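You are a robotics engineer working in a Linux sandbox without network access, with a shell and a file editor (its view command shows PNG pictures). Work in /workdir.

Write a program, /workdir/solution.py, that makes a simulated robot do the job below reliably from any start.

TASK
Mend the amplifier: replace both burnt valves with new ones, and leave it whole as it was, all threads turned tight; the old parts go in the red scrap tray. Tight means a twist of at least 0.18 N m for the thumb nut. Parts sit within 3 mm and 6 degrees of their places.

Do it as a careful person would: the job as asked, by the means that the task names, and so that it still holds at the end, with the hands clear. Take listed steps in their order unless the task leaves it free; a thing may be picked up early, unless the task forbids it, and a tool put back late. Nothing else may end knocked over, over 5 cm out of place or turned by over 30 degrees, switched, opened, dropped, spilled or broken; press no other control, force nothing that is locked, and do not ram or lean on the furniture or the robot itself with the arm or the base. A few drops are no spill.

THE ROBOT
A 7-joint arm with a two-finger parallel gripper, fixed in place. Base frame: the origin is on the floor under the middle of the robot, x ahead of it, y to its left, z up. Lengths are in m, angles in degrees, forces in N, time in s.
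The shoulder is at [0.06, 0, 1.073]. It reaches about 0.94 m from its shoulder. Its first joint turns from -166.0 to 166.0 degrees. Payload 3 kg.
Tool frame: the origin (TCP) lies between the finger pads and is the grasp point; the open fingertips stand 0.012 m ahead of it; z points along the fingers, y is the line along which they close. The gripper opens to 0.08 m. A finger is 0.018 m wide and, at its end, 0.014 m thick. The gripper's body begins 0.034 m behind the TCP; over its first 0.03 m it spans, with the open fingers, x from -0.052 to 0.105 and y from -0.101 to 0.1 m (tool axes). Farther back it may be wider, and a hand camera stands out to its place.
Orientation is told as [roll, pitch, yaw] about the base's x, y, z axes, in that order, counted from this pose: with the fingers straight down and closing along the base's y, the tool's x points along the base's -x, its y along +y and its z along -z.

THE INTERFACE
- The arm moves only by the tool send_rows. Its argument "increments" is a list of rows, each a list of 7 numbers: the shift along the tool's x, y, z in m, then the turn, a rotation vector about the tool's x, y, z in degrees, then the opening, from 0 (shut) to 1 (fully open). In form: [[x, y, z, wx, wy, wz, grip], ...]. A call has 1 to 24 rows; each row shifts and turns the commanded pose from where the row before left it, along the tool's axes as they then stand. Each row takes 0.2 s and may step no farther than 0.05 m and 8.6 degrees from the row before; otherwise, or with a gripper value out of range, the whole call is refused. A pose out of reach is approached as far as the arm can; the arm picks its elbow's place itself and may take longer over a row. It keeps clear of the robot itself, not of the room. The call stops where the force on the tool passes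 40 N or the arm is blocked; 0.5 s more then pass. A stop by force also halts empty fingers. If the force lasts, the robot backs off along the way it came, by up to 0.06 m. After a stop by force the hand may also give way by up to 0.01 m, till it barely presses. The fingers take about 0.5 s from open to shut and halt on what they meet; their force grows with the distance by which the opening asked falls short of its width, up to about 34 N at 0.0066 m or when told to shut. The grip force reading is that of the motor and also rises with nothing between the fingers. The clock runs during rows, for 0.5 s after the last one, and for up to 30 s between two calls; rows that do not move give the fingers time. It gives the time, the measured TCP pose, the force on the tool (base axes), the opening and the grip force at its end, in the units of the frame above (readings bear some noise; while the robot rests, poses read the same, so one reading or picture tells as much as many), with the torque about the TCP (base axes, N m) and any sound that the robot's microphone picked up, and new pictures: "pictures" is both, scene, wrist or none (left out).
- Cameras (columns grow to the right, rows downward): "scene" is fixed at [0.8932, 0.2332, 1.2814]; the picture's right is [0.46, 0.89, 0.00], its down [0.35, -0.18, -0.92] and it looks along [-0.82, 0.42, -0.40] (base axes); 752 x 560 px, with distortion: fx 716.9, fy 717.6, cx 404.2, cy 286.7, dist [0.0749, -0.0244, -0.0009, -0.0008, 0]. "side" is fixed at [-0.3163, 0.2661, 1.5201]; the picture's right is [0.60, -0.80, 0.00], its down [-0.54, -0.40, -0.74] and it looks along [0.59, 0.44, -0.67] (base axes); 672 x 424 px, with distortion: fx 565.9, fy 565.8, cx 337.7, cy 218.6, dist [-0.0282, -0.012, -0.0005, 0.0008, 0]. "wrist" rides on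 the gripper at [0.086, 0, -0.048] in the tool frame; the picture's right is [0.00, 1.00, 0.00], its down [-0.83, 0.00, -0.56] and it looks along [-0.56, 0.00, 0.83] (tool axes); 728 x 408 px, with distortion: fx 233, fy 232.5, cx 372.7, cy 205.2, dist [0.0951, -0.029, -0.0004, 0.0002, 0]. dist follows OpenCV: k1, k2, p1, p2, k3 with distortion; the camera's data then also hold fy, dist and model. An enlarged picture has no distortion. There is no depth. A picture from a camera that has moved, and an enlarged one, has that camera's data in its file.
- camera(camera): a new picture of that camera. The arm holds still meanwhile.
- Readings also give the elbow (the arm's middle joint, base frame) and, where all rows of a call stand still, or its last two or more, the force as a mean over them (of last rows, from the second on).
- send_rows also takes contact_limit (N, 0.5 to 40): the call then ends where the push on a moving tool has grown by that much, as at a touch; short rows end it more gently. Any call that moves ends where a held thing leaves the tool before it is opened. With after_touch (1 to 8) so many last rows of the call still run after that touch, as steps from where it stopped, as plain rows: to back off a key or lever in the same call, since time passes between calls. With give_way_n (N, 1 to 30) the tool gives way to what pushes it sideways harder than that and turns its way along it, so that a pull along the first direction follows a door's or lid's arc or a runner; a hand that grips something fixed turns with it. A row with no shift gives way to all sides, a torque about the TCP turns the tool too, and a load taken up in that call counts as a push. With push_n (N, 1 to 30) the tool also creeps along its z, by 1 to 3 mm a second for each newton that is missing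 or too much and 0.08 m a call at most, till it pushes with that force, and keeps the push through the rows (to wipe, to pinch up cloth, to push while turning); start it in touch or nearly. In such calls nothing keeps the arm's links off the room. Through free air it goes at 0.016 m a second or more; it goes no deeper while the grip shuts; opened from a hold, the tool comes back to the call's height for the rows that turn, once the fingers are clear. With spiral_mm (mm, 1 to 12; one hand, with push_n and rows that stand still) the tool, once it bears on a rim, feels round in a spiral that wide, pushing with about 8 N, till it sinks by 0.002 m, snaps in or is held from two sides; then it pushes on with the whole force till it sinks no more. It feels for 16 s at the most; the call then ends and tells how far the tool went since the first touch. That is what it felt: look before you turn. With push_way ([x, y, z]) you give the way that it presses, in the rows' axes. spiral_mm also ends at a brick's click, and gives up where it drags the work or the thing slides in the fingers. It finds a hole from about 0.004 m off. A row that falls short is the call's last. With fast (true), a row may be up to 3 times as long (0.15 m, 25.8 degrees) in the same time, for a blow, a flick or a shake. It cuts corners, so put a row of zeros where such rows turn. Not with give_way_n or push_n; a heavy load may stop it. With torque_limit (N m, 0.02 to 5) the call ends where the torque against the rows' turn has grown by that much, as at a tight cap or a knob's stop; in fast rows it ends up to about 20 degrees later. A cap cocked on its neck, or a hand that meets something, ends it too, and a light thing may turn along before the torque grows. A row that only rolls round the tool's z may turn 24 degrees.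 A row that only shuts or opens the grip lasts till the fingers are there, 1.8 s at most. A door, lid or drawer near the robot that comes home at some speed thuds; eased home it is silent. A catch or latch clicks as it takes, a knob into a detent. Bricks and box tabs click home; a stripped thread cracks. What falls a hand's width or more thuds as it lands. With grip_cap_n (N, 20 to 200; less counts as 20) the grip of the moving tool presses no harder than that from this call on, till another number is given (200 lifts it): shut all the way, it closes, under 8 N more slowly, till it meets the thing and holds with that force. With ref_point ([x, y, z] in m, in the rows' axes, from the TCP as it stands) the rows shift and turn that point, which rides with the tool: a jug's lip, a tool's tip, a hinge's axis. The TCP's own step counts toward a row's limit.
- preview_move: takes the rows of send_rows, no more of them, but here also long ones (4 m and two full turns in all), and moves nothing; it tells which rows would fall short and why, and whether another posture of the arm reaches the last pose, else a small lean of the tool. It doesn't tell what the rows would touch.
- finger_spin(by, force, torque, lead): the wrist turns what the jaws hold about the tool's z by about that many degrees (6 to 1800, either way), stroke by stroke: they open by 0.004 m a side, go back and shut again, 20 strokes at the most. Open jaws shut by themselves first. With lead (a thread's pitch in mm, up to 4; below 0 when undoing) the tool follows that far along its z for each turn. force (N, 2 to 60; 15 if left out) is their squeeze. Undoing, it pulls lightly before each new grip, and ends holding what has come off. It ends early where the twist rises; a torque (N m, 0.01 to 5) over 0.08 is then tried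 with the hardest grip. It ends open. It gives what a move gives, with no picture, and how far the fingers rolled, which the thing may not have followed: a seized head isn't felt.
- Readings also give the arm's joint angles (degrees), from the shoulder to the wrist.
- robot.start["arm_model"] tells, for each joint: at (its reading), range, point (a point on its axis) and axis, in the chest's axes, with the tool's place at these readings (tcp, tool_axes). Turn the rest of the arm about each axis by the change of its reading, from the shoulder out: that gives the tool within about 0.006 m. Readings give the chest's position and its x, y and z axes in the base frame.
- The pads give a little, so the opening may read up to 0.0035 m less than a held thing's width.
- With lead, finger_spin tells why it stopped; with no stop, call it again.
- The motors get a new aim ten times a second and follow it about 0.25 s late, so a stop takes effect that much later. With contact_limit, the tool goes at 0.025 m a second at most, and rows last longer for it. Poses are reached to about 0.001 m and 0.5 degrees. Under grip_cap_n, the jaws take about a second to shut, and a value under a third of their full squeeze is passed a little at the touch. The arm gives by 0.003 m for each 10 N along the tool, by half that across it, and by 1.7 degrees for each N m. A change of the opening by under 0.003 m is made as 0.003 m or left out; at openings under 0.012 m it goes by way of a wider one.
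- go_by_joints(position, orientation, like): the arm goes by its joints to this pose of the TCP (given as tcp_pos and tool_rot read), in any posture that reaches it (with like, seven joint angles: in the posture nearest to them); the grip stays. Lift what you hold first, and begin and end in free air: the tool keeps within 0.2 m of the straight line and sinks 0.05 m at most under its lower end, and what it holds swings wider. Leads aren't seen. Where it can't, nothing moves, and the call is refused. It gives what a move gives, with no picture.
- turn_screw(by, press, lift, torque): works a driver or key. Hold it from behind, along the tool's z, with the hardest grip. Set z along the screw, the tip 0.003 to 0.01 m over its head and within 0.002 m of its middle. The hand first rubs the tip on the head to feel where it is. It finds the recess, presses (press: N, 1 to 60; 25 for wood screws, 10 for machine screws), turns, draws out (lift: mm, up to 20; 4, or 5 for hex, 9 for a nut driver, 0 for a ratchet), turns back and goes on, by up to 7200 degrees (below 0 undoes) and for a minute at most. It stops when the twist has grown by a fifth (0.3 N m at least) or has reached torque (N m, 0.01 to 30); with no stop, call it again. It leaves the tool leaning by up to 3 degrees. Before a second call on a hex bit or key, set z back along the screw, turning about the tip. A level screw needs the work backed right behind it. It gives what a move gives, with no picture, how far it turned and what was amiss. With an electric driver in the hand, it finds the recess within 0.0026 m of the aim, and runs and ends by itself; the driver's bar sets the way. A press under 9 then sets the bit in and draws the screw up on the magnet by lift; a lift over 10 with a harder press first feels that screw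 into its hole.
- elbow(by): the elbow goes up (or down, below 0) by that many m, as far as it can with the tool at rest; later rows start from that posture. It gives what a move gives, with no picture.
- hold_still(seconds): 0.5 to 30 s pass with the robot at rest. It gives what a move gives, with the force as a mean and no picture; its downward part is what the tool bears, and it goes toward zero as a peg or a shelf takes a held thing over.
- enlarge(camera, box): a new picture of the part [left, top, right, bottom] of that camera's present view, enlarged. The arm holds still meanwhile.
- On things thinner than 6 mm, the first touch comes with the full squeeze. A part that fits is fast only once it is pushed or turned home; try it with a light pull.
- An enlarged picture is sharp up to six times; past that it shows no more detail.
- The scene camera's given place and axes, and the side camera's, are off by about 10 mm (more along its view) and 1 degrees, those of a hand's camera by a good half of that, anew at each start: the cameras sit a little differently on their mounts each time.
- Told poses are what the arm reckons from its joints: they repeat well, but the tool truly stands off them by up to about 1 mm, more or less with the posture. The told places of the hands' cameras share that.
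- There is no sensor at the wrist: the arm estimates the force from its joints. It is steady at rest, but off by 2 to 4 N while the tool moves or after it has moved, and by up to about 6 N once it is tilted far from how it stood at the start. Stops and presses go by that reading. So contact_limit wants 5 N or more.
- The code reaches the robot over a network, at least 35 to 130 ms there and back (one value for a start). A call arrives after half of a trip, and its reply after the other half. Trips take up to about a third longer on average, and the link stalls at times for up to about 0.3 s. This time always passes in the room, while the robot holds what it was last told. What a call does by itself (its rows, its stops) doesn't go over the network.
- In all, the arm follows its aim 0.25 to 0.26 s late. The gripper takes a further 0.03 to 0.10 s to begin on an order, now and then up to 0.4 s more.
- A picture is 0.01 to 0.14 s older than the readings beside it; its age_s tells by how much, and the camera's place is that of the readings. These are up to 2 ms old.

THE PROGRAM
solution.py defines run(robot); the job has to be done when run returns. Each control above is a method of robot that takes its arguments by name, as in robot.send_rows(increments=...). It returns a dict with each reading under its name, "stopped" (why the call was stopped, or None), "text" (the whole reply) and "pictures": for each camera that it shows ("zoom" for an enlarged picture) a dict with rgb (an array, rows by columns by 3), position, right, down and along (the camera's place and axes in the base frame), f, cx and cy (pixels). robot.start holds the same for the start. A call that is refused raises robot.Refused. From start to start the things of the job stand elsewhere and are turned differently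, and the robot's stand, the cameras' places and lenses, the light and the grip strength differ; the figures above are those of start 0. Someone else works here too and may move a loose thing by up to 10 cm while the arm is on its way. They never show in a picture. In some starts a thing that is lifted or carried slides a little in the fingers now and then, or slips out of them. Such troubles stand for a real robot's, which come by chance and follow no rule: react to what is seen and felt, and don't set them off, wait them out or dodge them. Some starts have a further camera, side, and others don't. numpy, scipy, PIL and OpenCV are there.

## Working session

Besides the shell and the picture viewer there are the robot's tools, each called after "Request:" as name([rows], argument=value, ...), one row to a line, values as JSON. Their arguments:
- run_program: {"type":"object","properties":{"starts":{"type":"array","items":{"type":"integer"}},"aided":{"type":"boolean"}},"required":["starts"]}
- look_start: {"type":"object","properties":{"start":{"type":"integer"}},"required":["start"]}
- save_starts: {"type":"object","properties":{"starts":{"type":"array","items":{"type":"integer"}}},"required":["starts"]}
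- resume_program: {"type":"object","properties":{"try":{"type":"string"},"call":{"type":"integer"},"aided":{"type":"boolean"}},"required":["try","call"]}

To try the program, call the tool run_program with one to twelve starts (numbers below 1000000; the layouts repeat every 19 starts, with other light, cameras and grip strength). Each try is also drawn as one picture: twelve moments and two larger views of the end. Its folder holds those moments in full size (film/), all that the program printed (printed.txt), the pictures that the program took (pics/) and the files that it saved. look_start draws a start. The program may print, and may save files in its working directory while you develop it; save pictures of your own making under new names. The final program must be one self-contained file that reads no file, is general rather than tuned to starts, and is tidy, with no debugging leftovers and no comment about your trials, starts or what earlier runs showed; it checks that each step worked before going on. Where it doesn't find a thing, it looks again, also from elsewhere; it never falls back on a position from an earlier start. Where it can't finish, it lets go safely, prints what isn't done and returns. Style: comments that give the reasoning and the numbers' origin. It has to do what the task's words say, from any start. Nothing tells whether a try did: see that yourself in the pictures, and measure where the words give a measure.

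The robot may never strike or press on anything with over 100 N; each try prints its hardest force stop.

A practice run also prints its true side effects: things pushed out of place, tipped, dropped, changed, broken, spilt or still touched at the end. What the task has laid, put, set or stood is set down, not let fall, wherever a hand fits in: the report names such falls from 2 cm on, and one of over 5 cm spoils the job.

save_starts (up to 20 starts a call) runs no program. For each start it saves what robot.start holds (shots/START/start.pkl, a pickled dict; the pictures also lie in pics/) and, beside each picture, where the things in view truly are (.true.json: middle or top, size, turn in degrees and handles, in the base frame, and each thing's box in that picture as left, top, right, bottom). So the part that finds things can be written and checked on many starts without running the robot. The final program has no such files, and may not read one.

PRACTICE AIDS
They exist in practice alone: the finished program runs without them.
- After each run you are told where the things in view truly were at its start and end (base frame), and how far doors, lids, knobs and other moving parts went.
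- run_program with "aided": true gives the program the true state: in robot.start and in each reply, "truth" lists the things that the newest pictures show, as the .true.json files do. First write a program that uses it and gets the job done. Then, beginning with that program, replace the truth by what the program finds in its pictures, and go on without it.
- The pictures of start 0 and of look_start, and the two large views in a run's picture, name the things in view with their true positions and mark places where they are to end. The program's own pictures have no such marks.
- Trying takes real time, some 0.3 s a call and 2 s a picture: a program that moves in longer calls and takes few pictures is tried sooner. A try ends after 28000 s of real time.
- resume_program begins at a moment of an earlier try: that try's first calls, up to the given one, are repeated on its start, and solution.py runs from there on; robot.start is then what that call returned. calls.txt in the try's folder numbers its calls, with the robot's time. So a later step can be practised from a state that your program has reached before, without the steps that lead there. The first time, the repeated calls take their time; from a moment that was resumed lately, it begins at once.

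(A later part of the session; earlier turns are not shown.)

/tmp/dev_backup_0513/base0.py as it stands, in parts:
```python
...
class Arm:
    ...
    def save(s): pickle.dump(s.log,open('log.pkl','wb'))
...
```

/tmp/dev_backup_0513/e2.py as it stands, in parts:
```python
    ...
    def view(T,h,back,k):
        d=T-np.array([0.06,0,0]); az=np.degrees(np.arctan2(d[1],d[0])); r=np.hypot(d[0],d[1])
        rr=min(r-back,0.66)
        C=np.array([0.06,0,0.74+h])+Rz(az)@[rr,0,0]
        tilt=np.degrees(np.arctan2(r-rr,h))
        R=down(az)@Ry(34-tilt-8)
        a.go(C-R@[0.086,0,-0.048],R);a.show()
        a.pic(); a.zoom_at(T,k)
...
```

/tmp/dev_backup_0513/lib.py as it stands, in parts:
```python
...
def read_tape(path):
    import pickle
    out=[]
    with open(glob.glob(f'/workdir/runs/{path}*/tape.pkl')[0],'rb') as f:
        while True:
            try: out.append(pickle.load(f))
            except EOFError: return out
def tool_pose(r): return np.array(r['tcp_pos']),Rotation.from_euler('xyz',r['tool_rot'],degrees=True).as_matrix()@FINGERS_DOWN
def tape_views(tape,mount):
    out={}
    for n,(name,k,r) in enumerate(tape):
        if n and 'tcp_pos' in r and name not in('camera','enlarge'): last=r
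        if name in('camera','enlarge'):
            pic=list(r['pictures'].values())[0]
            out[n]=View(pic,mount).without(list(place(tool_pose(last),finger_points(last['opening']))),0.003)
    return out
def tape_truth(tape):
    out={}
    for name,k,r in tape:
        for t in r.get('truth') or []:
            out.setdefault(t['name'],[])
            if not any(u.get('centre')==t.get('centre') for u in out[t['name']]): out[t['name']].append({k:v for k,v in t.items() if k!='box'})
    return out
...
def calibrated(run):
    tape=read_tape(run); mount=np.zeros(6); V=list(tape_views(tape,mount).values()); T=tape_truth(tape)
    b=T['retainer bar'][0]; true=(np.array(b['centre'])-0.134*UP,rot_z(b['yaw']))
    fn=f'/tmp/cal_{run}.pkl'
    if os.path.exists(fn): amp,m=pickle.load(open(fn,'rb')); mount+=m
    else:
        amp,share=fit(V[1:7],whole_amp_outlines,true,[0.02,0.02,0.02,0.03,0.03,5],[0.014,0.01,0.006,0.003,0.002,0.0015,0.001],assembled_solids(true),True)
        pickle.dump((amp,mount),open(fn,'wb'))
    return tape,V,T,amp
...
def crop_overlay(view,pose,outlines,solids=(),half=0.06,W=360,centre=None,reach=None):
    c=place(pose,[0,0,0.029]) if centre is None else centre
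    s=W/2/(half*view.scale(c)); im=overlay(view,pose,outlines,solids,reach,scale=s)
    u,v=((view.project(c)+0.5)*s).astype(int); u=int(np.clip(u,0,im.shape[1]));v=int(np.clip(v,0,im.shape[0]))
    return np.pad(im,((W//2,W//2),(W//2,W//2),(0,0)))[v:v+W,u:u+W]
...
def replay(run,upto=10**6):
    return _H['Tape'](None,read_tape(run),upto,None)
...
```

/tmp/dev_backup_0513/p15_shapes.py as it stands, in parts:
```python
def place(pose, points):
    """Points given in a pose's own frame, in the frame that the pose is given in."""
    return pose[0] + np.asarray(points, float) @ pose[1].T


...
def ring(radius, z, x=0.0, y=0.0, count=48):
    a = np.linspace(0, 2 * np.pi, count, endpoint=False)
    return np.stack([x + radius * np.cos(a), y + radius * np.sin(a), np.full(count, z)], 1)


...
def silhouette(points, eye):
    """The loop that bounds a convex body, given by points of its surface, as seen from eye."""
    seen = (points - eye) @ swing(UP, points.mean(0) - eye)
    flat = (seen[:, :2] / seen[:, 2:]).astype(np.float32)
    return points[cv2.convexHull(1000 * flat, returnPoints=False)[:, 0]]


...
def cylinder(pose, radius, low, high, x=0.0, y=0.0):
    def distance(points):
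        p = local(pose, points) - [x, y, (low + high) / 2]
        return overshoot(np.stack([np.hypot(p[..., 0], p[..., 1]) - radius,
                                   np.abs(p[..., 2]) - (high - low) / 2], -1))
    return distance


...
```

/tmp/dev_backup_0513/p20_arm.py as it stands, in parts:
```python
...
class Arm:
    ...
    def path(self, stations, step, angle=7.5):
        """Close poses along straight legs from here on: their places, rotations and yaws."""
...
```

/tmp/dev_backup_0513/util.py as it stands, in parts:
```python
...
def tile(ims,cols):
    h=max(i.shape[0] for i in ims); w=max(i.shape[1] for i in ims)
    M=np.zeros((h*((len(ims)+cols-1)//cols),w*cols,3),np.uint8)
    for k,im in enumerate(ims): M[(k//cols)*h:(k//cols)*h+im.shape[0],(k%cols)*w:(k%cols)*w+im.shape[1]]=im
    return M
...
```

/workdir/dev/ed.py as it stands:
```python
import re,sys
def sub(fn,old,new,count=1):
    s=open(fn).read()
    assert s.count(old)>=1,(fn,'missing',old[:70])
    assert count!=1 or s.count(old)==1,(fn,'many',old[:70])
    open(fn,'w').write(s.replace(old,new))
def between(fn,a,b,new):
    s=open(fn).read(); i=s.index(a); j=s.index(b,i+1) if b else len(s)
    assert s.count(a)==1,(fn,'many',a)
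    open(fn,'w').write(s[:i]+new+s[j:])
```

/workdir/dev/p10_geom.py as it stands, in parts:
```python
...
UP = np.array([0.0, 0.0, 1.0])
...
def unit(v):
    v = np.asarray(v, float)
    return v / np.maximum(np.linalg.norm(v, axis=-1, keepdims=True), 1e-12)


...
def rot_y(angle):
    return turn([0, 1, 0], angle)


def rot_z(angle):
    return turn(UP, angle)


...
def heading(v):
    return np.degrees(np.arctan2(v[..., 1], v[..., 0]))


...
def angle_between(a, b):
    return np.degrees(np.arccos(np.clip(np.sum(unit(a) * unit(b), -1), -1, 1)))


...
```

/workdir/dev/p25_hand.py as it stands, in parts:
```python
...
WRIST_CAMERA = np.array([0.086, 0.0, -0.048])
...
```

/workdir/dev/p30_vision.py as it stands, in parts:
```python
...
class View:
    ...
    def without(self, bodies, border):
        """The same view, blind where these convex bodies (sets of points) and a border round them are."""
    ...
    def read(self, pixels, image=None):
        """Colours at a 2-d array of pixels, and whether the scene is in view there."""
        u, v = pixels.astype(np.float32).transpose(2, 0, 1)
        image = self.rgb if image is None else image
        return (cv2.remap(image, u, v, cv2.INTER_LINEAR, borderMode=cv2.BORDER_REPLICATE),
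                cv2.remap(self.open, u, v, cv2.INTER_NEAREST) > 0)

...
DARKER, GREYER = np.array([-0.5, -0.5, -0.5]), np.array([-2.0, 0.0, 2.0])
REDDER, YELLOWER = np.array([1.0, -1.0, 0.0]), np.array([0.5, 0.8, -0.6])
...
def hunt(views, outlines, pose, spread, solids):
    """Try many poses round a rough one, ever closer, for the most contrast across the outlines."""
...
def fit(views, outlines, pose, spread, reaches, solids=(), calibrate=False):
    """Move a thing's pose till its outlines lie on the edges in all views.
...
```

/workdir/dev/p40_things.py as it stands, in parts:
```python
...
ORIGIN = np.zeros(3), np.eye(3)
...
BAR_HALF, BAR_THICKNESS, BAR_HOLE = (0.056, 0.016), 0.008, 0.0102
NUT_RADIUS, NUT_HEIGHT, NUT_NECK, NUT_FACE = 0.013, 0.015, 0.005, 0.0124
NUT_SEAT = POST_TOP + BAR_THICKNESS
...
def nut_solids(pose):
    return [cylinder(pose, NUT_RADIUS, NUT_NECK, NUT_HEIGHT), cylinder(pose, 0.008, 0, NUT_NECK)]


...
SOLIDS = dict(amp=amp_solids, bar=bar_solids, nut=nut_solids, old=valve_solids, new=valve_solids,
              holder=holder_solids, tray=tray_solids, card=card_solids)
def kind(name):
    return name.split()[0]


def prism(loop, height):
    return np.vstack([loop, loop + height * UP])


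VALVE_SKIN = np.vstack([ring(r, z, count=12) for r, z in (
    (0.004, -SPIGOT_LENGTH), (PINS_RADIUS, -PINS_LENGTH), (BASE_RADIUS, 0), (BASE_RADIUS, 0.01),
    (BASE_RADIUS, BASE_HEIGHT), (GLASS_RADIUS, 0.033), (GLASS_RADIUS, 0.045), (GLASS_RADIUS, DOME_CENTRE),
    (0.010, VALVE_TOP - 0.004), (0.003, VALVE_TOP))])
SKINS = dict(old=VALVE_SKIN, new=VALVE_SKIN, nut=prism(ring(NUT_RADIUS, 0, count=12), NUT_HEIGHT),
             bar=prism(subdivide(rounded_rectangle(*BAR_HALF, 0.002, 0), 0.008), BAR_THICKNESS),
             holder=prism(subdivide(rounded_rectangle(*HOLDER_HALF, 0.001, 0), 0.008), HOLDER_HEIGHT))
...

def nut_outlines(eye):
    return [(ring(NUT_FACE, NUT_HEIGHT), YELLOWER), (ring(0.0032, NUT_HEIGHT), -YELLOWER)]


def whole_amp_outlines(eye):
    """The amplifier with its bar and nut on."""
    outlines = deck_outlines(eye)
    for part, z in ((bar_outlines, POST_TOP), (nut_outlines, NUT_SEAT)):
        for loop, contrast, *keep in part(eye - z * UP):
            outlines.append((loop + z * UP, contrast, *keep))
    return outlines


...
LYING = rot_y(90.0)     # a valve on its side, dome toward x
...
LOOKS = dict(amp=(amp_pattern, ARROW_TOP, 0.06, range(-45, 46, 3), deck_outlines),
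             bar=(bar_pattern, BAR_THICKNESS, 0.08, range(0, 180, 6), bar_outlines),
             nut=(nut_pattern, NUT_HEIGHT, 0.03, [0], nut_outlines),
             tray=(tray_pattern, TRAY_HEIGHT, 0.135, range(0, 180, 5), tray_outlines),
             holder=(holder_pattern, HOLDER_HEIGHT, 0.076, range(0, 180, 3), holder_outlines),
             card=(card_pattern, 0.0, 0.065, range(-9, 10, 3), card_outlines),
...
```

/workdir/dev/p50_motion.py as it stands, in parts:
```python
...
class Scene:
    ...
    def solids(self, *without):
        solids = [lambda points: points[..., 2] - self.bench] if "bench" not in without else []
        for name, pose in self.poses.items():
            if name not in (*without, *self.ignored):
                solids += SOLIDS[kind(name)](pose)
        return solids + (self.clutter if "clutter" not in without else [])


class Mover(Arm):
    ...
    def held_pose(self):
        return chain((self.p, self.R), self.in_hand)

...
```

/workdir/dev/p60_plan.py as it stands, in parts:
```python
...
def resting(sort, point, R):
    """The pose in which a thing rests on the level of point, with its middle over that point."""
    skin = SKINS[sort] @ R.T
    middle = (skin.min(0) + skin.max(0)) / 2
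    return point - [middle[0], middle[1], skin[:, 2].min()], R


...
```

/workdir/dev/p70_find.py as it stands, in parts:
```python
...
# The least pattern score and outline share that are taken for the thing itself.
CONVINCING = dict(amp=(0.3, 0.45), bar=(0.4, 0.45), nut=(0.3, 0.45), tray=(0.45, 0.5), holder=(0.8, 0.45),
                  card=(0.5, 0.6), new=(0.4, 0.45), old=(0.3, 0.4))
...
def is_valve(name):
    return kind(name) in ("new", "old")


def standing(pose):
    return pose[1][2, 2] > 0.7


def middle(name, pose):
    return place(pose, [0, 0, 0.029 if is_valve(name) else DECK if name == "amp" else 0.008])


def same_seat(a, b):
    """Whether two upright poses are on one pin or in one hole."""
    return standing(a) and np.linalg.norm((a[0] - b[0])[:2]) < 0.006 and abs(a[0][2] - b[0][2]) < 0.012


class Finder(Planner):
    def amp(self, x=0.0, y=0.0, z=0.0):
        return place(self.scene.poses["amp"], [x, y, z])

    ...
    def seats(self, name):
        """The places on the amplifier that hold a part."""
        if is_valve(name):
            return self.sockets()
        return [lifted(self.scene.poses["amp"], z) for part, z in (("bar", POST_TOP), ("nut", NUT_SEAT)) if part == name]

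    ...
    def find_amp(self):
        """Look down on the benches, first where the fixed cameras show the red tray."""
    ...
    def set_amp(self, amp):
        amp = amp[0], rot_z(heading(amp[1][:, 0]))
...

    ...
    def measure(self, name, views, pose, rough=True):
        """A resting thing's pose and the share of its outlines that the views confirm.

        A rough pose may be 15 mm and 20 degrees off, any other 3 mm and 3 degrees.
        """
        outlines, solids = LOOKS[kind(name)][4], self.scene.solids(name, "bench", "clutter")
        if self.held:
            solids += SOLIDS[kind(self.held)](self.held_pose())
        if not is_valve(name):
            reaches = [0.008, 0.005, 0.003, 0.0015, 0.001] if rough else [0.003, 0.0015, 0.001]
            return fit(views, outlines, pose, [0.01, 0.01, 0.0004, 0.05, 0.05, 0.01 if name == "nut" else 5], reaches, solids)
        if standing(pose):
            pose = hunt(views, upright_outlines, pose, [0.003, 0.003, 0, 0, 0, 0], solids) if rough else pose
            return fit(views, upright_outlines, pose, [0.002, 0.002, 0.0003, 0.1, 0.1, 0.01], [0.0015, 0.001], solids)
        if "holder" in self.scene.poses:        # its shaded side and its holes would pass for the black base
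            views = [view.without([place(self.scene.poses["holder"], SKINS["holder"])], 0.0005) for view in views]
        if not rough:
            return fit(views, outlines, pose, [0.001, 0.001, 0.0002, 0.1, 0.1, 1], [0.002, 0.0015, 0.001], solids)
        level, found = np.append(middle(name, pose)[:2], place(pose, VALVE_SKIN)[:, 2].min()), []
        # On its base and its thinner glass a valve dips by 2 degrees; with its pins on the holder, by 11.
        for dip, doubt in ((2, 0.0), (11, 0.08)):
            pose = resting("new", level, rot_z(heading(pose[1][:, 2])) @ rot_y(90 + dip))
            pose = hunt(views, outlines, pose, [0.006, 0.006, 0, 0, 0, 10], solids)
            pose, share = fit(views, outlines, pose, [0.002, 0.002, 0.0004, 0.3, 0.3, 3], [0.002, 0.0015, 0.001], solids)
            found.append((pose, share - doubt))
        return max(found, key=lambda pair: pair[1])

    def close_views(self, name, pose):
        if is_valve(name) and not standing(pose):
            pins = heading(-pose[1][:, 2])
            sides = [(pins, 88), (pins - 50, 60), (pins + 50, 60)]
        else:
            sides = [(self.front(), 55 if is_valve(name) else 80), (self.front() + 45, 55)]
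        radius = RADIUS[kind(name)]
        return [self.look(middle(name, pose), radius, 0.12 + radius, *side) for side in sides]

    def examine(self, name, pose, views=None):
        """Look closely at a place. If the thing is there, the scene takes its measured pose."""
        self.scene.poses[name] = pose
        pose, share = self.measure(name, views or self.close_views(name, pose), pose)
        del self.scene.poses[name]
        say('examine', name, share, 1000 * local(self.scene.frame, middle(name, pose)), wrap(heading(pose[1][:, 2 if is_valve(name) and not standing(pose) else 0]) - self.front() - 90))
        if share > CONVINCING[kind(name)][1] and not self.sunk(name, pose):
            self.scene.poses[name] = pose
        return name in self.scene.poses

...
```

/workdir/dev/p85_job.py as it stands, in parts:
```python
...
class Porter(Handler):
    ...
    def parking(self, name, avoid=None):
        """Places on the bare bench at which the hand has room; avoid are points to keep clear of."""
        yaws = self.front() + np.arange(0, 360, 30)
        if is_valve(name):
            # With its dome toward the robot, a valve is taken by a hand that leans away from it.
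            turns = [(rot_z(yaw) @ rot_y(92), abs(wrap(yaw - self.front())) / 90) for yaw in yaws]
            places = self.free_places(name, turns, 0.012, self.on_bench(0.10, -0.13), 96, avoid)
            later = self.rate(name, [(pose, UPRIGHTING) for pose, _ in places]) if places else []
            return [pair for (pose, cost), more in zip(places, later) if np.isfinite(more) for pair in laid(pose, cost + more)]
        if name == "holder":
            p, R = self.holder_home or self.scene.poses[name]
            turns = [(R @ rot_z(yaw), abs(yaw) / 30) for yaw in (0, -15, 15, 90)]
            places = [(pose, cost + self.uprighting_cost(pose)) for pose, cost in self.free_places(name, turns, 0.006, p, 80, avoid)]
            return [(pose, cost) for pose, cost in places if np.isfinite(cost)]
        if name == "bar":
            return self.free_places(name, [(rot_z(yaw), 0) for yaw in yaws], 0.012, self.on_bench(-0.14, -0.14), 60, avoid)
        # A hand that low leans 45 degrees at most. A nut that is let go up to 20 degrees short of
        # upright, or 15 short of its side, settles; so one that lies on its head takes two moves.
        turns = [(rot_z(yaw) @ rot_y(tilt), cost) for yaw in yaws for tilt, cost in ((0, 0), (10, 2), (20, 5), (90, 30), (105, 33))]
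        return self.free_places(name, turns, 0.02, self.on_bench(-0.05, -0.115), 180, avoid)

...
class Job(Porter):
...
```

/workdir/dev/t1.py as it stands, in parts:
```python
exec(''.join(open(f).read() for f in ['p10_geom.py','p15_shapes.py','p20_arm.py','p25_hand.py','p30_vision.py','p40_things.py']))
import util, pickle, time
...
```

```bash
cd /workdir/dev; ./lg 029_start5 63 | cut -c1-200; W=260 C=7 ./pv 029_start5 $(ALL=1 ./lg 029_start5 64 | grep -E "enlarge|camera" | sed 's/^#\([0-9]*\).*/\1/')
```

```text
@63 PLAN nut 5.8936 [-4.5,0.0,17.7942] [0.5,0.0,-0.866] 26.0 goal [-53.9903,-146.9113,30.5581]
@65 lower [-0.5163,1.5032,0.3288]
@71 lower [-0.2124,0.0794,-1.2073]
@78 TRUTH {'name': 'thumb nut','centre': [-0.06,0.587,0.747],'size': [0.026,0.026,0.015],'yaw': -148.0,'tilt': 180,'foot_top_z': [0.74,0.755]}
@87 PLAN nut 8.8436 [-0.0,0.0,1.0] [0.0,0.0,1.0] 26.0 goal [-46.5359,-138.0,33.0718]
@89 lower [0.3,-0.4,-0.477]
@94 lower [0.0579,-0.389,-1.111]
@100 TRUTH {'name': 'thumb nut','centre': [-0.012,0.585,0.747],'size': [0.026,0.026,0.015],'yaw': -175.0,'tilt': 180,'foot_top_z': [0.74,0.755]}
@109 PLAN nut 10.1231 [-1.9101,0.0,-0.8329] [0.1736,0.0,0.9848] 26.0 goal [-43.4896,-136.2412,47.2638]
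@111 lower [0.1073,0.1312,1.0901]
@116 lower [-0.4343,-0.1525,-0.8568]
@122 TRUTH {'name': 'thumb nut','centre': [-0.029,0.59,0.752],'size': [0.026,0.026,0.015],'yaw': -105.0,'tilt': 90,'foot_top_z': [0.735,0.769]}
@132 side 0.725 -11.0032
@132 PLAN nut 5.055 [-4.7271,0.0,9.1665] [0.9848,0.0,0.1736] 26.0 goal [-42.0,-140.0,40.0]
@134 lower [1.2746,0.0415,-0.1321]
@139 lower [-0.0352,-0.8315,-0.5041]
@145 TRUTH {'name': 'thumb nut','centre': [-0.028,0.586,0.752],'size': [0.026,0.026,0.015],'yaw': -137.0,'tilt': 90,'foot_top_z': [0.735,0.769]}
@155 side 0.7115 -49.5226
@155 PLAN nut 8.6558 [-11.0,0.0,10.0] [1.0,0.0,-0.0] 26.0 goal [-52.0,-143.4641,33.0718]
@157 lower [0.5548,0.6701,0.5585]
@162 lower [-1.2246,0.0285,-0.3167]
@169 TRUTH {'name': 'thumb nut','centre': [-0.046,0.596,0.747],'size': [0.026,0.026,0.015],'yaw': 145.0,'tilt': 180,'foot_top_z': [0.74,0.755]}
@178 DONE
```

View /workdir/pics/a.png

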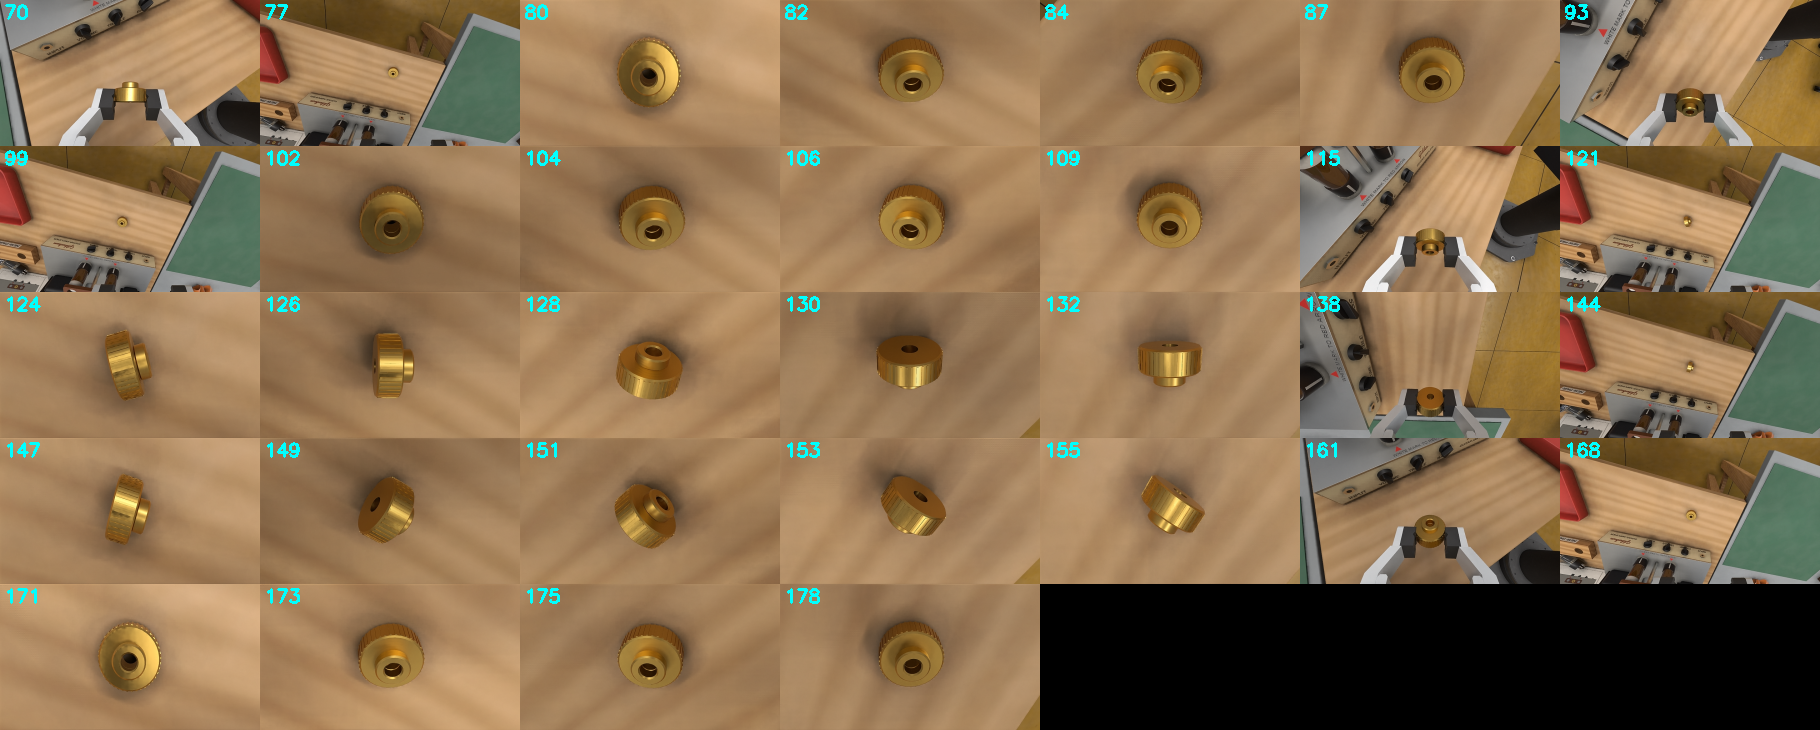

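```bash
cd /workdir/dev; cat > /tmp/e.py <<'E'
from ed import *
sub('p40_things.py','''def nut_outlines(eye):
    return [(ring(NUT_FACE, NUT_HEIGHT), YELLOWER), (ring(0.0032, NUT_HEIGHT), -YELLOWER)]
''','''def nut_face_outlines(eye):
    return [(ring(NUT_FACE, NUT_HEIGHT), YELLOWER), (ring(NUT_HOLE, NUT_HEIGHT), -YELLOWER)]


def nut_outlines(eye):
    """Head and neck where they stand out against the background, and the hole unless seen at a slant."""
    def beside(solid):
        return lambda p: solid(p + np.linspace(-0.02, 0.02, 21)[:, None, None] * unit(eye - p)).min(0) > 0.0005

    head, neck = nut_solids(ORIGIN)
    return [(silhouette(prism(ring(NUT_RADIUS, NUT_NECK), NUT_HEIGHT - NUT_NECK), eye), -GREYER, beside(neck)),
            (silhouette(prism(ring(NECK_RADIUS, 0.0), NUT_NECK), eye), -GREYER, beside(head)),
            (ring(NUT_HOLE, NUT_HEIGHT * (eye[2] > 0)), DARKER, lambda p: np.abs(unit(eye - p)[:, 2]) > 0.4)]
''')
sub('p40_things.py','(nut_outlines, NUT_SEAT)):','(nut_face_outlines, NUT_SEAT)):')
sub('p40_things.py','NUT_RADIUS, NUT_HEIGHT, NUT_NECK, NUT_FACE = 0.013, 0.015, 0.005, 0.0124','NUT_RADIUS, NUT_HEIGHT, NUT_FACE, NUT_HOLE = 0.013, 0.015, 0.0124, 0.0032\nNUT_NECK, NECK_RADIUS = 0.005, 0.0065')
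sub('p40_things.py','cylinder(pose, 0.008, 0, NUT_NECK)','cylinder(pose, NECK_RADIUS, 0, NUT_NECK)')
E
PYTHONPATH=. python3 /tmp/e.py
cat > t53.py <<'E'
from lib import *
def job_at(run,upto):
    j=Job(replay(run)); j.find_amp(); return j
run='029_start5'; j=job_at(run,0); tape=read_tape(run); V=tape_views(tape,j.mount)
def fix(n):
    last=[r for nm,k,r in tape[:n] if 'tcp_pos' in r and nm not in('camera','enlarge')][-1]
    V[n].told=place(tool_pose(last),WRIST_CAMERA),V[n].told[1]; return V[n]
ims=[]
for ns in ((80,82),(102,104),(124,126),(147,149),(171,173)):
    t=[x for x in tape[ns[0]][2]['truth'] if x['name']=='thumb nut'][0]; views=[fix(n) for n in ns]
    c=np.array([*t['centre'][:2],j.scene.bench])+[0.004,-0.003,0]; res=[]
    t0=time.time()
    for R in [np.eye(3),rot_y(180)]+[rot_z(a)@LYING for a in range(0,360,45)]:
        side=abs(R[2,2])<0.5
        p=resting('nut',c,R); p=hunt(views,nut_outlines,p,[0.005,0.005,0,0,0,20*side],[])
        p,s=fit(views,nut_outlines,p,[0.002,0.002,0.0003,0.05,0.05,5*side+0.01],[0.002,0.0015,0.001])
        res.append((s,p))
    s,p=max(res,key=lambda x:x[0])
    print(t['tilt'],t['yaw'],[round(x[0],2) for x in res],round(heading(p[1][:,2])),np.round(1000*(middle('nut',p)-t['centre']),1),time.time()-t0)
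    ims+=[crop_overlay(v,p,nut_outlines,half=0.022,centre=middle('nut',p),reach=0.001) for v in views]
util.save('/workdir/pics/a.png',util.tile(ims,5))
E
python3 t53.py | sed 's/np.float64//g'
```

```text
calibrate [0.1027, 0.6542, 0.7395] -45.0671 0.9346 [0.0002, -0.0018, -0.003, 0.1319, -0.3408, -0.5979]
lower [-0.5835, 0.1685, 23.852]
lower [-0.3835, -0.1315, 23.852]
calibrate [0.1027, 0.6542, 0.7404] -45.0502 0.9384 [0.0001, -0.0014, -0.0037, 0.1236, -0.3348, -0.6052]
180 -148.0 [(0.54), (0.94), (0.3), (0.28), (0.31), (0.32), (0.25), (0.34), (0.36), (0.33)] -115 [ 0.7 -0.2  0.3] 1.2810440063476562
180 -175.0 [(0.52), (0.96), (0.47), (0.41), (0.37), (0.28), (0.28), (0.37), (0.36), (0.37)] 18 [0.4 0.9 0.3] 1.2626397609710693
90 -105.0 [(0.34), (0.27), (0.82), (0.83), (0.56), (0.56), (0.57), (0.39), (0.36), (0.82)] -14 [ 0.1 -0.6  1.3] 1.2497169971466064
90 -137.0 [(0.36), (0.32), (0.89), (0.42), (0.6), (0.6), (0.6), (0.34), (0.84), (0.84)] -46 [ 0.6 -0.7  1.3] 1.2870728969573975
180 145.0 [(0.54), (0.91), (0.33), (0.34), (0.35), (0.35), (0.25), (0.36), (0.36), (0.32)] -120 [0.4 0.2 0.4] 1.3107435703277588
```

View /workdir/pics/a.png

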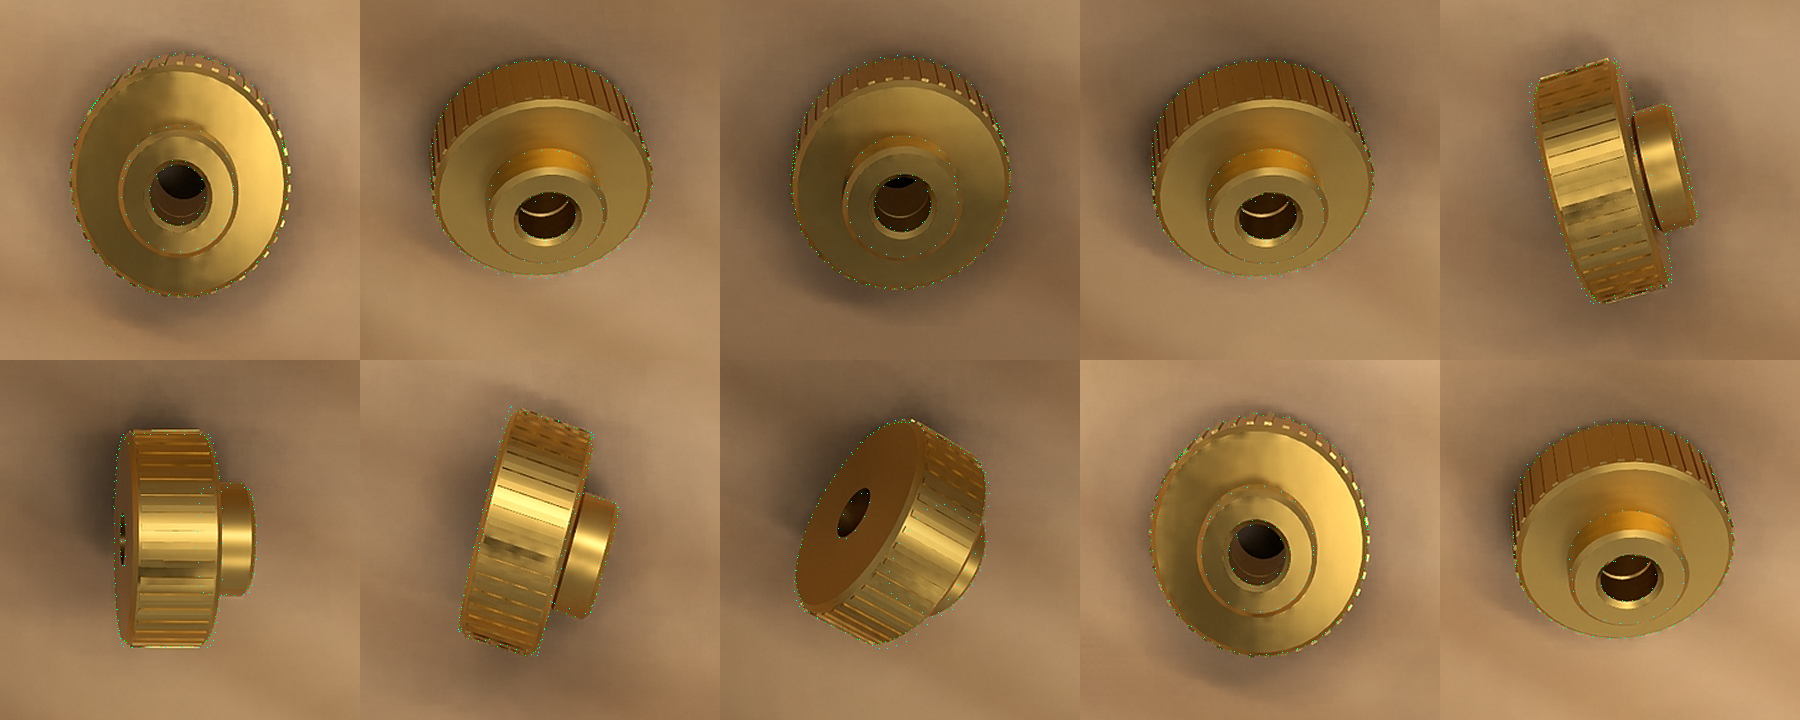

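```bash
cd /workdir/dev; cat > /tmp/e.py <<'E'
from ed import *
sub('p40_things.py','''SKINS = dict(old=VALVE_SKIN, new=VALVE_SKIN, nut=prism(ring(NUT_RADIUS, 0, count=12), NUT_HEIGHT),
''','''NUT_SKIN = np.vstack([ring(r, z, count=12) for r, z in ((NECK_RADIUS, 0), (NUT_RADIUS, NUT_NECK), (NUT_RADIUS, NUT_HEIGHT))])
SKINS = dict(old=VALVE_SKIN, new=VALVE_SKIN, nut=NUT_SKIN,
''')
between('p70_find.py','        outlines, solids = LOOKS[kind(name)][4]','    def close_views(self','''        outlines, solids = LOOKS[kind(name)][4], self.scene.solids(name, "bench", "clutter")
        if self.held:
            solids += SOLIDS[kind(self.held)](self.held_pose())
        if is_valve(name):
            return self.measure_valve(views, pose, solids, rough)
        if name == "nut" and rough:
            return self.measure_nut(views, pose, solids)
        reaches = [0.008, 0.005, 0.003, 0.0015, 0.001] if rough else [0.003, 0.0015, 0.001]
        round_face = name == "nut" and abs(pose[1][2, 2]) > 0.7
        return fit(views, outlines, pose, [0.01, 0.01, 0.0004, 0.05, 0.05, 0.01 if round_face else 5], reaches, solids)

    def measure_nut(self, views, pose, solids):
        """On the stud it may be at any height; after a fall it may lie on its head or on its side."""
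        if same_seat(pose, *self.seats("nut")):
            trials = [(pose, 0.004, 0.01)]
        else:
            level = footing("nut", pose)
            trials = [(resting("nut", level, R), 0.0003, 0.01) for R in (np.eye(3), rot_y(180))]
            trials += [(resting("nut", level, rot_z(yaw) @ LYING), 0.0003, 20) for yaw in range(0, 360, 60)]
        found = []
        for pose, z_doubt, yaw_doubt in trials:
            pose = hunt(views, nut_outlines, pose, [0.005, 0.005, z_doubt, 0, 0, yaw_doubt], solids)
            found.append(fit(views, nut_outlines, pose, [0.002, 0.002, z_doubt, 0.05, 0.05, yaw_doubt / 4],
                             [0.002, 0.0015, 0.001], solids))
        return max(found, key=lambda pair: pair[1])

    def measure_valve(self, views, pose, solids, rough):
        if standing(pose):
            pose = hunt(views, upright_outlines, pose, [0.003, 0.003, 0, 0, 0, 0], solids) if rough else pose
            return fit(views, upright_outlines, pose, [0.002, 0.002, 0.0003, 0.1, 0.1, 0.01], [0.0015, 0.001], solids)
        if "holder" in self.scene.poses:        # its shaded side and its holes would pass for the black base
            views = [view.without([place(self.scene.poses["holder"], SKINS["holder"])], 0.0005) for view in views]
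        if not rough:
            return fit(views, valve_outlines, pose, [0.001, 0.001, 0.0002, 0.1, 0.1, 1], [0.002, 0.0015, 0.001], solids)
        level, found = footing("new", pose), []
        # On its base and its thinner glass a valve dips by 2 degrees; with its pins on the holder, by 11.
        for dip, doubt in ((2, 0.0), (11, 0.08)):
            pose = resting("new", level, rot_z(heading(pose[1][:, 2])) @ rot_y(90 + dip))
            pose = hunt(views, valve_outlines, pose, [0.006, 0.006, 0, 0, 0, 10], solids)
            pose, share = fit(views, valve_outlines, pose, [0.002, 0.002, 0.0004, 0.3, 0.3, 3], [0.002, 0.0015, 0.001], solids)
            found.append((pose, share - doubt))
        return max(found, key=lambda pair: pair[1])

''')
sub('p70_find.py','''def same_seat(a, b):''','''def footing(name, pose):
    """The point under a thing's middle on the level that it rests on."""
    return np.append(middle(name, pose)[:2], place(pose, SKINS[kind(name)])[:, 2].min())


def same_seat(a, b):''')
sub('p70_find.py','nut=(0.3, 0.45)','nut=(0.3, 0.62)')
sub('p85_job.py','''        # A hand that low leans 45 degrees at most. A nut that is let go up to 20 degrees short of
        # upright, or 15 short of its side, settles; so one that lies on its head takes two moves.
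        turns = [(rot_z(yaw) @ rot_y(tilt), cost) for yaw in yaws for tilt, cost in ((0, 0), (10, 2), (20, 5), (90, 30), (105, 33))]
''','''        # A hand that low turns the nut by 70 degrees at most, so one that lies on its head takes two
        # moves. By its centre of gravity it rights itself from 73 degrees, and falls on its side from 115.
        turns = [(rot_z(yaw) @ rot_y(tilt), cost) for yaw in yaws for tilt, cost in ((0, 0), (20, 4), (40, 7), (90, 30), (110, 33))]
''')
E
PYTHONPATH=. python3 /tmp/e.py
cat > t54.py <<'E'
# re-measure all nut examinations / confirmations of old runs with the present outlines
from lib import *
import re,os
say=lambda *a:None
import lib; lib.say=say
for d in sys.argv[1:]:
    run=os.path.basename(d); tape=read_tape(run); log=open(d+'/log.txt').read().split('\n')
    cal=[l for l in log if l.startswith('calibrate')]
    cal=[eval('('+re.sub(r'\] |(?<=\d) (?=[-\d\[])',lambda m:m.group(0)[:-1]+',',l[10:])+')') for l in cal]
    c=max(cal[-2:],key=lambda c:(abs(c[0][2]-cal[-1][0][2])<2e-4)*c[2])
    j=Job(replay(run)); j.mount[:]=c[3]; j.set_amp((np.array(c[0]),rot_z(c[1])))
    V=tape_views(tape,j.mount)
    def fix(n):
        last=[r for nm,k,r in tape[:n] if 'tcp_pos' in r and nm not in('camera','enlarge')][-1]
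        V[n].told=place(tool_pose(last),WRIST_CAMERA),V[n].told[1]; return V[n]
    n=0; out=[]
    for l in log:
        if l.startswith('#'): n=int(l.split()[0][1:])
        if l.startswith(('examine nut','confirm nut')):
            ns=[k for k in V if k<=n][-(2 if l[0]=='e' else 1):]
            t=[x for x in tape[n][2]['truth'] if x['name']=='thumb nut']
            if not t: continue
            t=t[0]; err=j.amp()-np.array([*[x for x in tape_truth(tape[:16])['retainer bar']][0]['centre'][:2],0.74])
            p=(np.array(t['centre'])-0.0075*UP+err+([0.003,0.002,0] if l[0]=='e' else [0.001,0,0]),np.eye(3))
            q,s=j.measure('nut',[fix(k) for k in ns],p,l[0]=='e')
            out.append('%s%.2f>%.2f t%d %s'%(l[0],float(l.split()[2]),s,angle_between(q[1][:,2],UP),np.round(1000*(q[0]+0.0075*q[1][:,2]-t['centre']-err),1).tolist()))
    print(run,' | '.join(out),flush=True)
E
export OMP_NUM_THREADS=1; (python3 t54.py ../runs/024_* > /tmp/a.txt &  python3 t54.py ../runs/02[36]_*   > /tmp/b.txt; wait); cat /tmp/a.txt /tmp/b.txt | sed 's/, /,/g'
```

```text
024_start77 c0.73>0.89 t0 [-0.7,0.7,-0.0] | e0.44>0.55 t0 [-0.4,2.2,-2.6] | e0.80>0.95 t0 [-0.1,-0.3,0.6] | c0.62>0.98 t0 [-0.4,0.4,0.1] | e0.47>1.00 t0 [0.0,0.1,0.3] | c0.37>1.00 t0 [0.5,0.2,-0.1]
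024_start80 c0.70>0.94 t0 [-0.7,0.6,-0.0] | e0.78>0.99 t0 [0.8,0.4,0.4] | c0.52>1.00 t0 [0.8,1.1,-0.1]
024_start81 c0.85>0.92 t0 [-0.2,0.6,-0.0] | e0.54>0.99 t0 [1.2,0.8,-0.0] | c0.40>0.99 t0 [1.5,1.6,-0.1]
024_start82 c0.80>0.93 t0 [-0.7,0.3,-0.1] | e0.51>1.00 t0 [0.6,0.3,-0.1] | c0.40>0.99 t0 [1.1,0.4,-0.1]
024_start84 c0.90>0.91 t0 [-0.3,0.3,-0.1] | e0.47>0.99 t0 [-0.2,0.3,0.5] | c0.40>1.00 t0 [0.3,0.8,-0.2]
024_start85 c0.65>0.92 t0 [-0.6,0.5,-0.1] | e0.47>0.99 t0 [0.6,0.7,0.2] | c0.43>1.00 t0 [0.6,1.1,-0.1]
024_start86 c0.94>0.92 t0 [0.3,0.7,-0.1] | e0.73>0.99 t0 [0.4,0.4,0.1] | c0.39>0.98 t0 [1.3,0.5,-0.1]
024_start88 c0.81>0.93 t0 [0.6,0.1,-0.1] | e0.45>1.00 t0 [1.2,0.9,0.1] | e0.65>0.97 t0 [1.0,1.2,0.1] | c0.36>0.99 t0 [1.4,1.3,-0.1]
024_start90 c0.75>0.93 t0 [0.5,0.7,-0.0] | e0.51>0.99 t0 [0.2,0.9,0.1] | c0.39>0.99 t0 [1.0,1.7,-0.1] | e0.78>0.97 t0 [0.6,0.0,0.1] | c0.35>1.00 t0 [1.1,0.5,-0.1]
024_start94 c0.89>0.90 t0 [-0.3,0.4,-0.1] | e0.51>0.99 t0 [-0.2,-0.1,0.5]
023_start57 c0.92>0.93 t0 [-0.8,0.3,-0.1] | e0.75>0.99 t0 [-0.6,0.2,0.3] | c0.49>0.98 t0 [-1.0,0.9,-0.1]
023_start58 c0.92>0.94 t0 [-0.9,0.4,-0.1] | e0.49>0.98 t0 [-0.3,-0.1,-0.1] | e0.95>0.97 t0 [-0.4,-0.8,0.3] | e0.94>0.97 t0 [-0.5,-0.8,0.1] | c0.51>0.97 t0 [-0.2,0.3,-0.1] | e0.72>0.97 t0 [-0.3,0.3,-0.1]
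023_start59 c0.66>0.94 t0 [0.5,0.5,0.0] | e0.68>0.97 t0 [0.0,-0.6,0.8] | c0.47>0.99 t0 [1.2,-0.3,-0.1]
023_start60 c0.59>0.80 t0 [-0.1,0.1,-0.1] | e0.51>0.98 t0 [0.7,0.8,-0.4] | c0.49>0.98 t0 [1.3,0.5,-0.1]
023_start69 c0.88>0.94 t0 [0.3,-0.1,-0.0] | e0.54>1.00 t0 [0.2,0.4,0.0]
023_start72 c0.94>0.92 t0 [-0.6,0.5,-0.1] | e0.52>0.95 t0 [-0.2,0.5,0.0] | c0.07>0.96 t0 [-0.6,0.7,-0.1] | e0.54>0.99 t0 [-0.1,0.3,-0.3] | c0.14>0.99 t0 [-0.7,1.0,-0.1] | e0.57>1.00 t0 [-0.5,0.7,0.4] | c0.33>1.00 t0 [0.6,1.2,-0.1]
026_start5 c0.84>0.95 t0 [-1.0,0.7,-0.0] | e0.50>0.98 t0 [0.7,0.7,0.2]
026_start8 c0.83>0.91 t0 [1.3,0.4,-0.0] | e0.59>0.98 t0 [0.3,0.2,0.2] | c0.63>0.95 t0 [2.2,-0.7,0.0] | e0.67>0.99 t0 [1.2,0.1,-0.1] | c0.47>0.96 t0 [2.1,0.5,-0.1]
```

```bash
cd /workdir/dev; python3 - <<'E'
from ed import *
between('p70_find.py','        if same_seat(pose, *self.seats("nut")):','        return max(found, key=lambda pair: pair[1])\n\n    def measure_valve','''        if same_seat(pose, *self.seats("nut")):
            trials = [(pose, [0.001, 0.001, 0.004, 0, 0, 0])]
        else:
            level = footing("nut", pose)
            trials = [(resting("nut", level, R), [0.005, 0.005, 0, 0, 0, 0]) for R in (np.eye(3), rot_y(180))]
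            trials += [(resting("nut", level, rot_z(yaw) @ LYING), [0.005, 0.005, 0, 0, 0, 20]) for yaw in range(0, 360, 60)]
        found = [fit(views, nut_outlines, hunt(views, nut_outlines, pose, spread, solids),
                     np.maximum(np.divide(spread, 3), [0.002, 0.002, 0.0003, 0.05, 0.05, 0.01]), [0.002, 0.0015, 0.001], solids)
                 for pose, spread in trials]
''')
E
sed -i 's/(\[0.003,0.002,0\] if l\[0\]==.e. else/([0.0005,0.0005,0.002] if l[0]=="e" and t["centre"][2]>0.88 else [0.003,0.002,0] if l[0]=="e" else/' t54.py; python3 t54.py ../runs/024_start77;  ./lg 024_start77 50 75 | cut -c1-200| grep -E "nut|spin"
cat ../runs/02[3-6]_*/log.txt | grep -E "^(examine|confirm)" | sed -E 's/(new|old) [01]/\1/' | awk '{print $1,$2,$3}' | python3 -c "
import sys,collections
d=collections.defaultdict(list)
for l in sys.stdin:
    a,b,c=l.split(); d[a,b].append(float(c))
import numpy as np
for k,v in sorted(d.items()): print(k,len(v),np.histogram(v,np.arange(0,1.05,0.1))[0].tolist())
"
```

```text
024_start77 c0.73>0.89 t0 [-0.7, 0.7, -0.0] | e0.44>0.98 t0 [-0.3, 0.1, 0.8] | e0.80>0.95 t0 [-0.1, -0.4, 0.7] | c0.62>0.98 t0 [-0.4, 0.4, 0.1] | e0.47>0.99 t0 [0.1, 0.3, 0.0] | c0.37>1.00 t0 [0.5, 0.2, -0.1]
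@51 confirm nut 0.7271 [-0.3025,0.371,0.1342] -0.0
@54 spin 3.3208
@55 spin 7.5217
@56 spin 10.3246
@57 spin 16.9226
@57 MISHAP nut: it has not come off
@63 examine nut 0.4378 [-0.0908,0.9159,162.8457] -58.1333
@67 examine nut 0.7997 [0.2515,-0.0949,152.2965] 0.0
@67 PLAN nut 0.0001 [0.0,0.0,14.8] [0.0,0.0,-1.0] 26.0 goal [0.2515,-0.0949,152.2965]
@69 confirm nut 0.6182 [-0.3492,0.1363,0.0695] 0.0
@72 spin 12.6206
('confirm', 'amp') 46 [0, 0, 0, 0, 6, 7, 2, 4, 10, 17]
('confirm', 'bar') 58 [0, 0, 1, 0, 0, 0, 0, 0, 0, 57]
('confirm', 'holder') 8 [0, 0, 0, 0, 0, 0, 0, 0, 0, 8]
('confirm', 'new') 120 [0, 0, 0, 3, 7, 20, 34, 48, 7, 1]
('confirm', 'nut') 48 [1, 1, 1, 8, 7, 3, 6, 4, 9, 8]
('confirm', 'old') 36 [0, 0, 1, 0, 8, 20, 6, 1, 0, 0]
('confirm', 'tray') 36 [0, 0, 0, 1, 0, 3, 2, 0, 3, 27]
('examine', 'bar') 47 [0, 0, 2, 0, 0, 0, 0, 0, 1, 44]
('examine', 'card') 27 [0, 1, 0, 1, 0, 0, 2, 6, 9, 8]
('examine', 'holder') 70 [0, 0, 0, 0, 1, 1, 1, 0, 9, 58]
('examine', 'new') 201 [0, 31, 23, 1, 7, 5, 47, 75, 12, 0]
('examine', 'nut') 30 [0, 0, 0, 0, 6, 11, 3, 8, 0, 2]
('examine', 'tray') 79 [0, 0, 1, 0, 0, 1, 1, 22, 4, 50]
```

```bash
cd /workdir/dev; for d in ../runs/02[3-6]_*; do r=$(basename $d); [ $r = 025_start8 ] && continue; ./lg $r | grep -E "^@[0-9]+ (examine|confirm)" | sed -E 's/(new|old) ([01])/\1\2/' | awk -v r=$r '($2=="examine"&&$3!="nut"&&$4>0.3&&$4<0.62)||($2=="confirm"&&$3!="nut"&&$4<0.42){print r,$0}'; done
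```

```text
023_start57 @87 confirm old0 0.2952 [0.1991,0.91,-0.0013] -0.0
023_start58 @270 examine new1 0.3033 [106.2172,82.5709,69.6672] -175.6787
023_start58 @282 examine new1 0.4065 [88.9312,76.2214,69.7421] 14.7732
023_start58 @288 examine new1 0.4223 [73.3567,102.4151,73.503] 80.7793
023_start58 @294 examine new1 0.4253 [88.078,69.1452,69.6826] -40.8941
023_start60 @22 examine tray 0.5043 [275.1111,-101.9408,7.7982] 164.2832
023_start60 @93 confirm tray 0.3866 [-2.9687,-1.667,-0.2222] 0.0833
023_start60 @222 examine new1 0.6138 [292.4753,63.3985,53.2754] 153.8701
023_start72 @44 examine new1 0.6016 [237.5774,71.744,15.5948] -175.0226
023_start72 @172 examine new0 0.5909 [270.9038,23.3209,53.23] 46.874
024_start77 @203 confirm new0 0.3706 [0.0519,-0.5871,-0.0189] -0.0376
024_start77 @222 examine new0 0.5906 [287.3307,60.2468,53.061] 136.2179
024_start81 @217 confirm bar 0.2948 [0.5943,0.6915,0.0041] -0.3161
024_start82 @145 examine new0 0.5513 [242.2753,51.0107,53.1271] 179.934
024_start82 @206 examine new1 0.5981 [310.6908,53.2656,53.1024] 44.9625
024_start85 @128 confirm new0 0.3365 [0.2093,0.2253,-0.0245] 0.0064
024_start88 @90 confirm old0 0.4117 [-0.1326,0.5469,0.008] 0.0
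024_start88 @210 confirm new1 0.4101 [-0.3077,0.482,-0.0049] 0.0546
024_start90 @22 examine card 0.388 [325.3155,132.4939,8.0004] -4.3725
025_start26 @27 examine holder 0.6181 [250.8657,72.4877,8.1735] 152.2831
025_start26 @39 examine new1 0.6192 [344.6153,42.592,15.4272] -98.1788
025_start45 @27 examine holder 0.4338 [248.9365,66.0213,8.1297] 154.3831
025_start7 @27 examine holder 0.5422 [251.0602,71.393,7.975] 151.7774
025_start7 @39 examine new1 0.577 [344.1747,41.7753,15.5179] -98.5879
026_start8 @320 confirm new1 0.3403 [-0.0306,0.1385,0.0146] -0.0725
```

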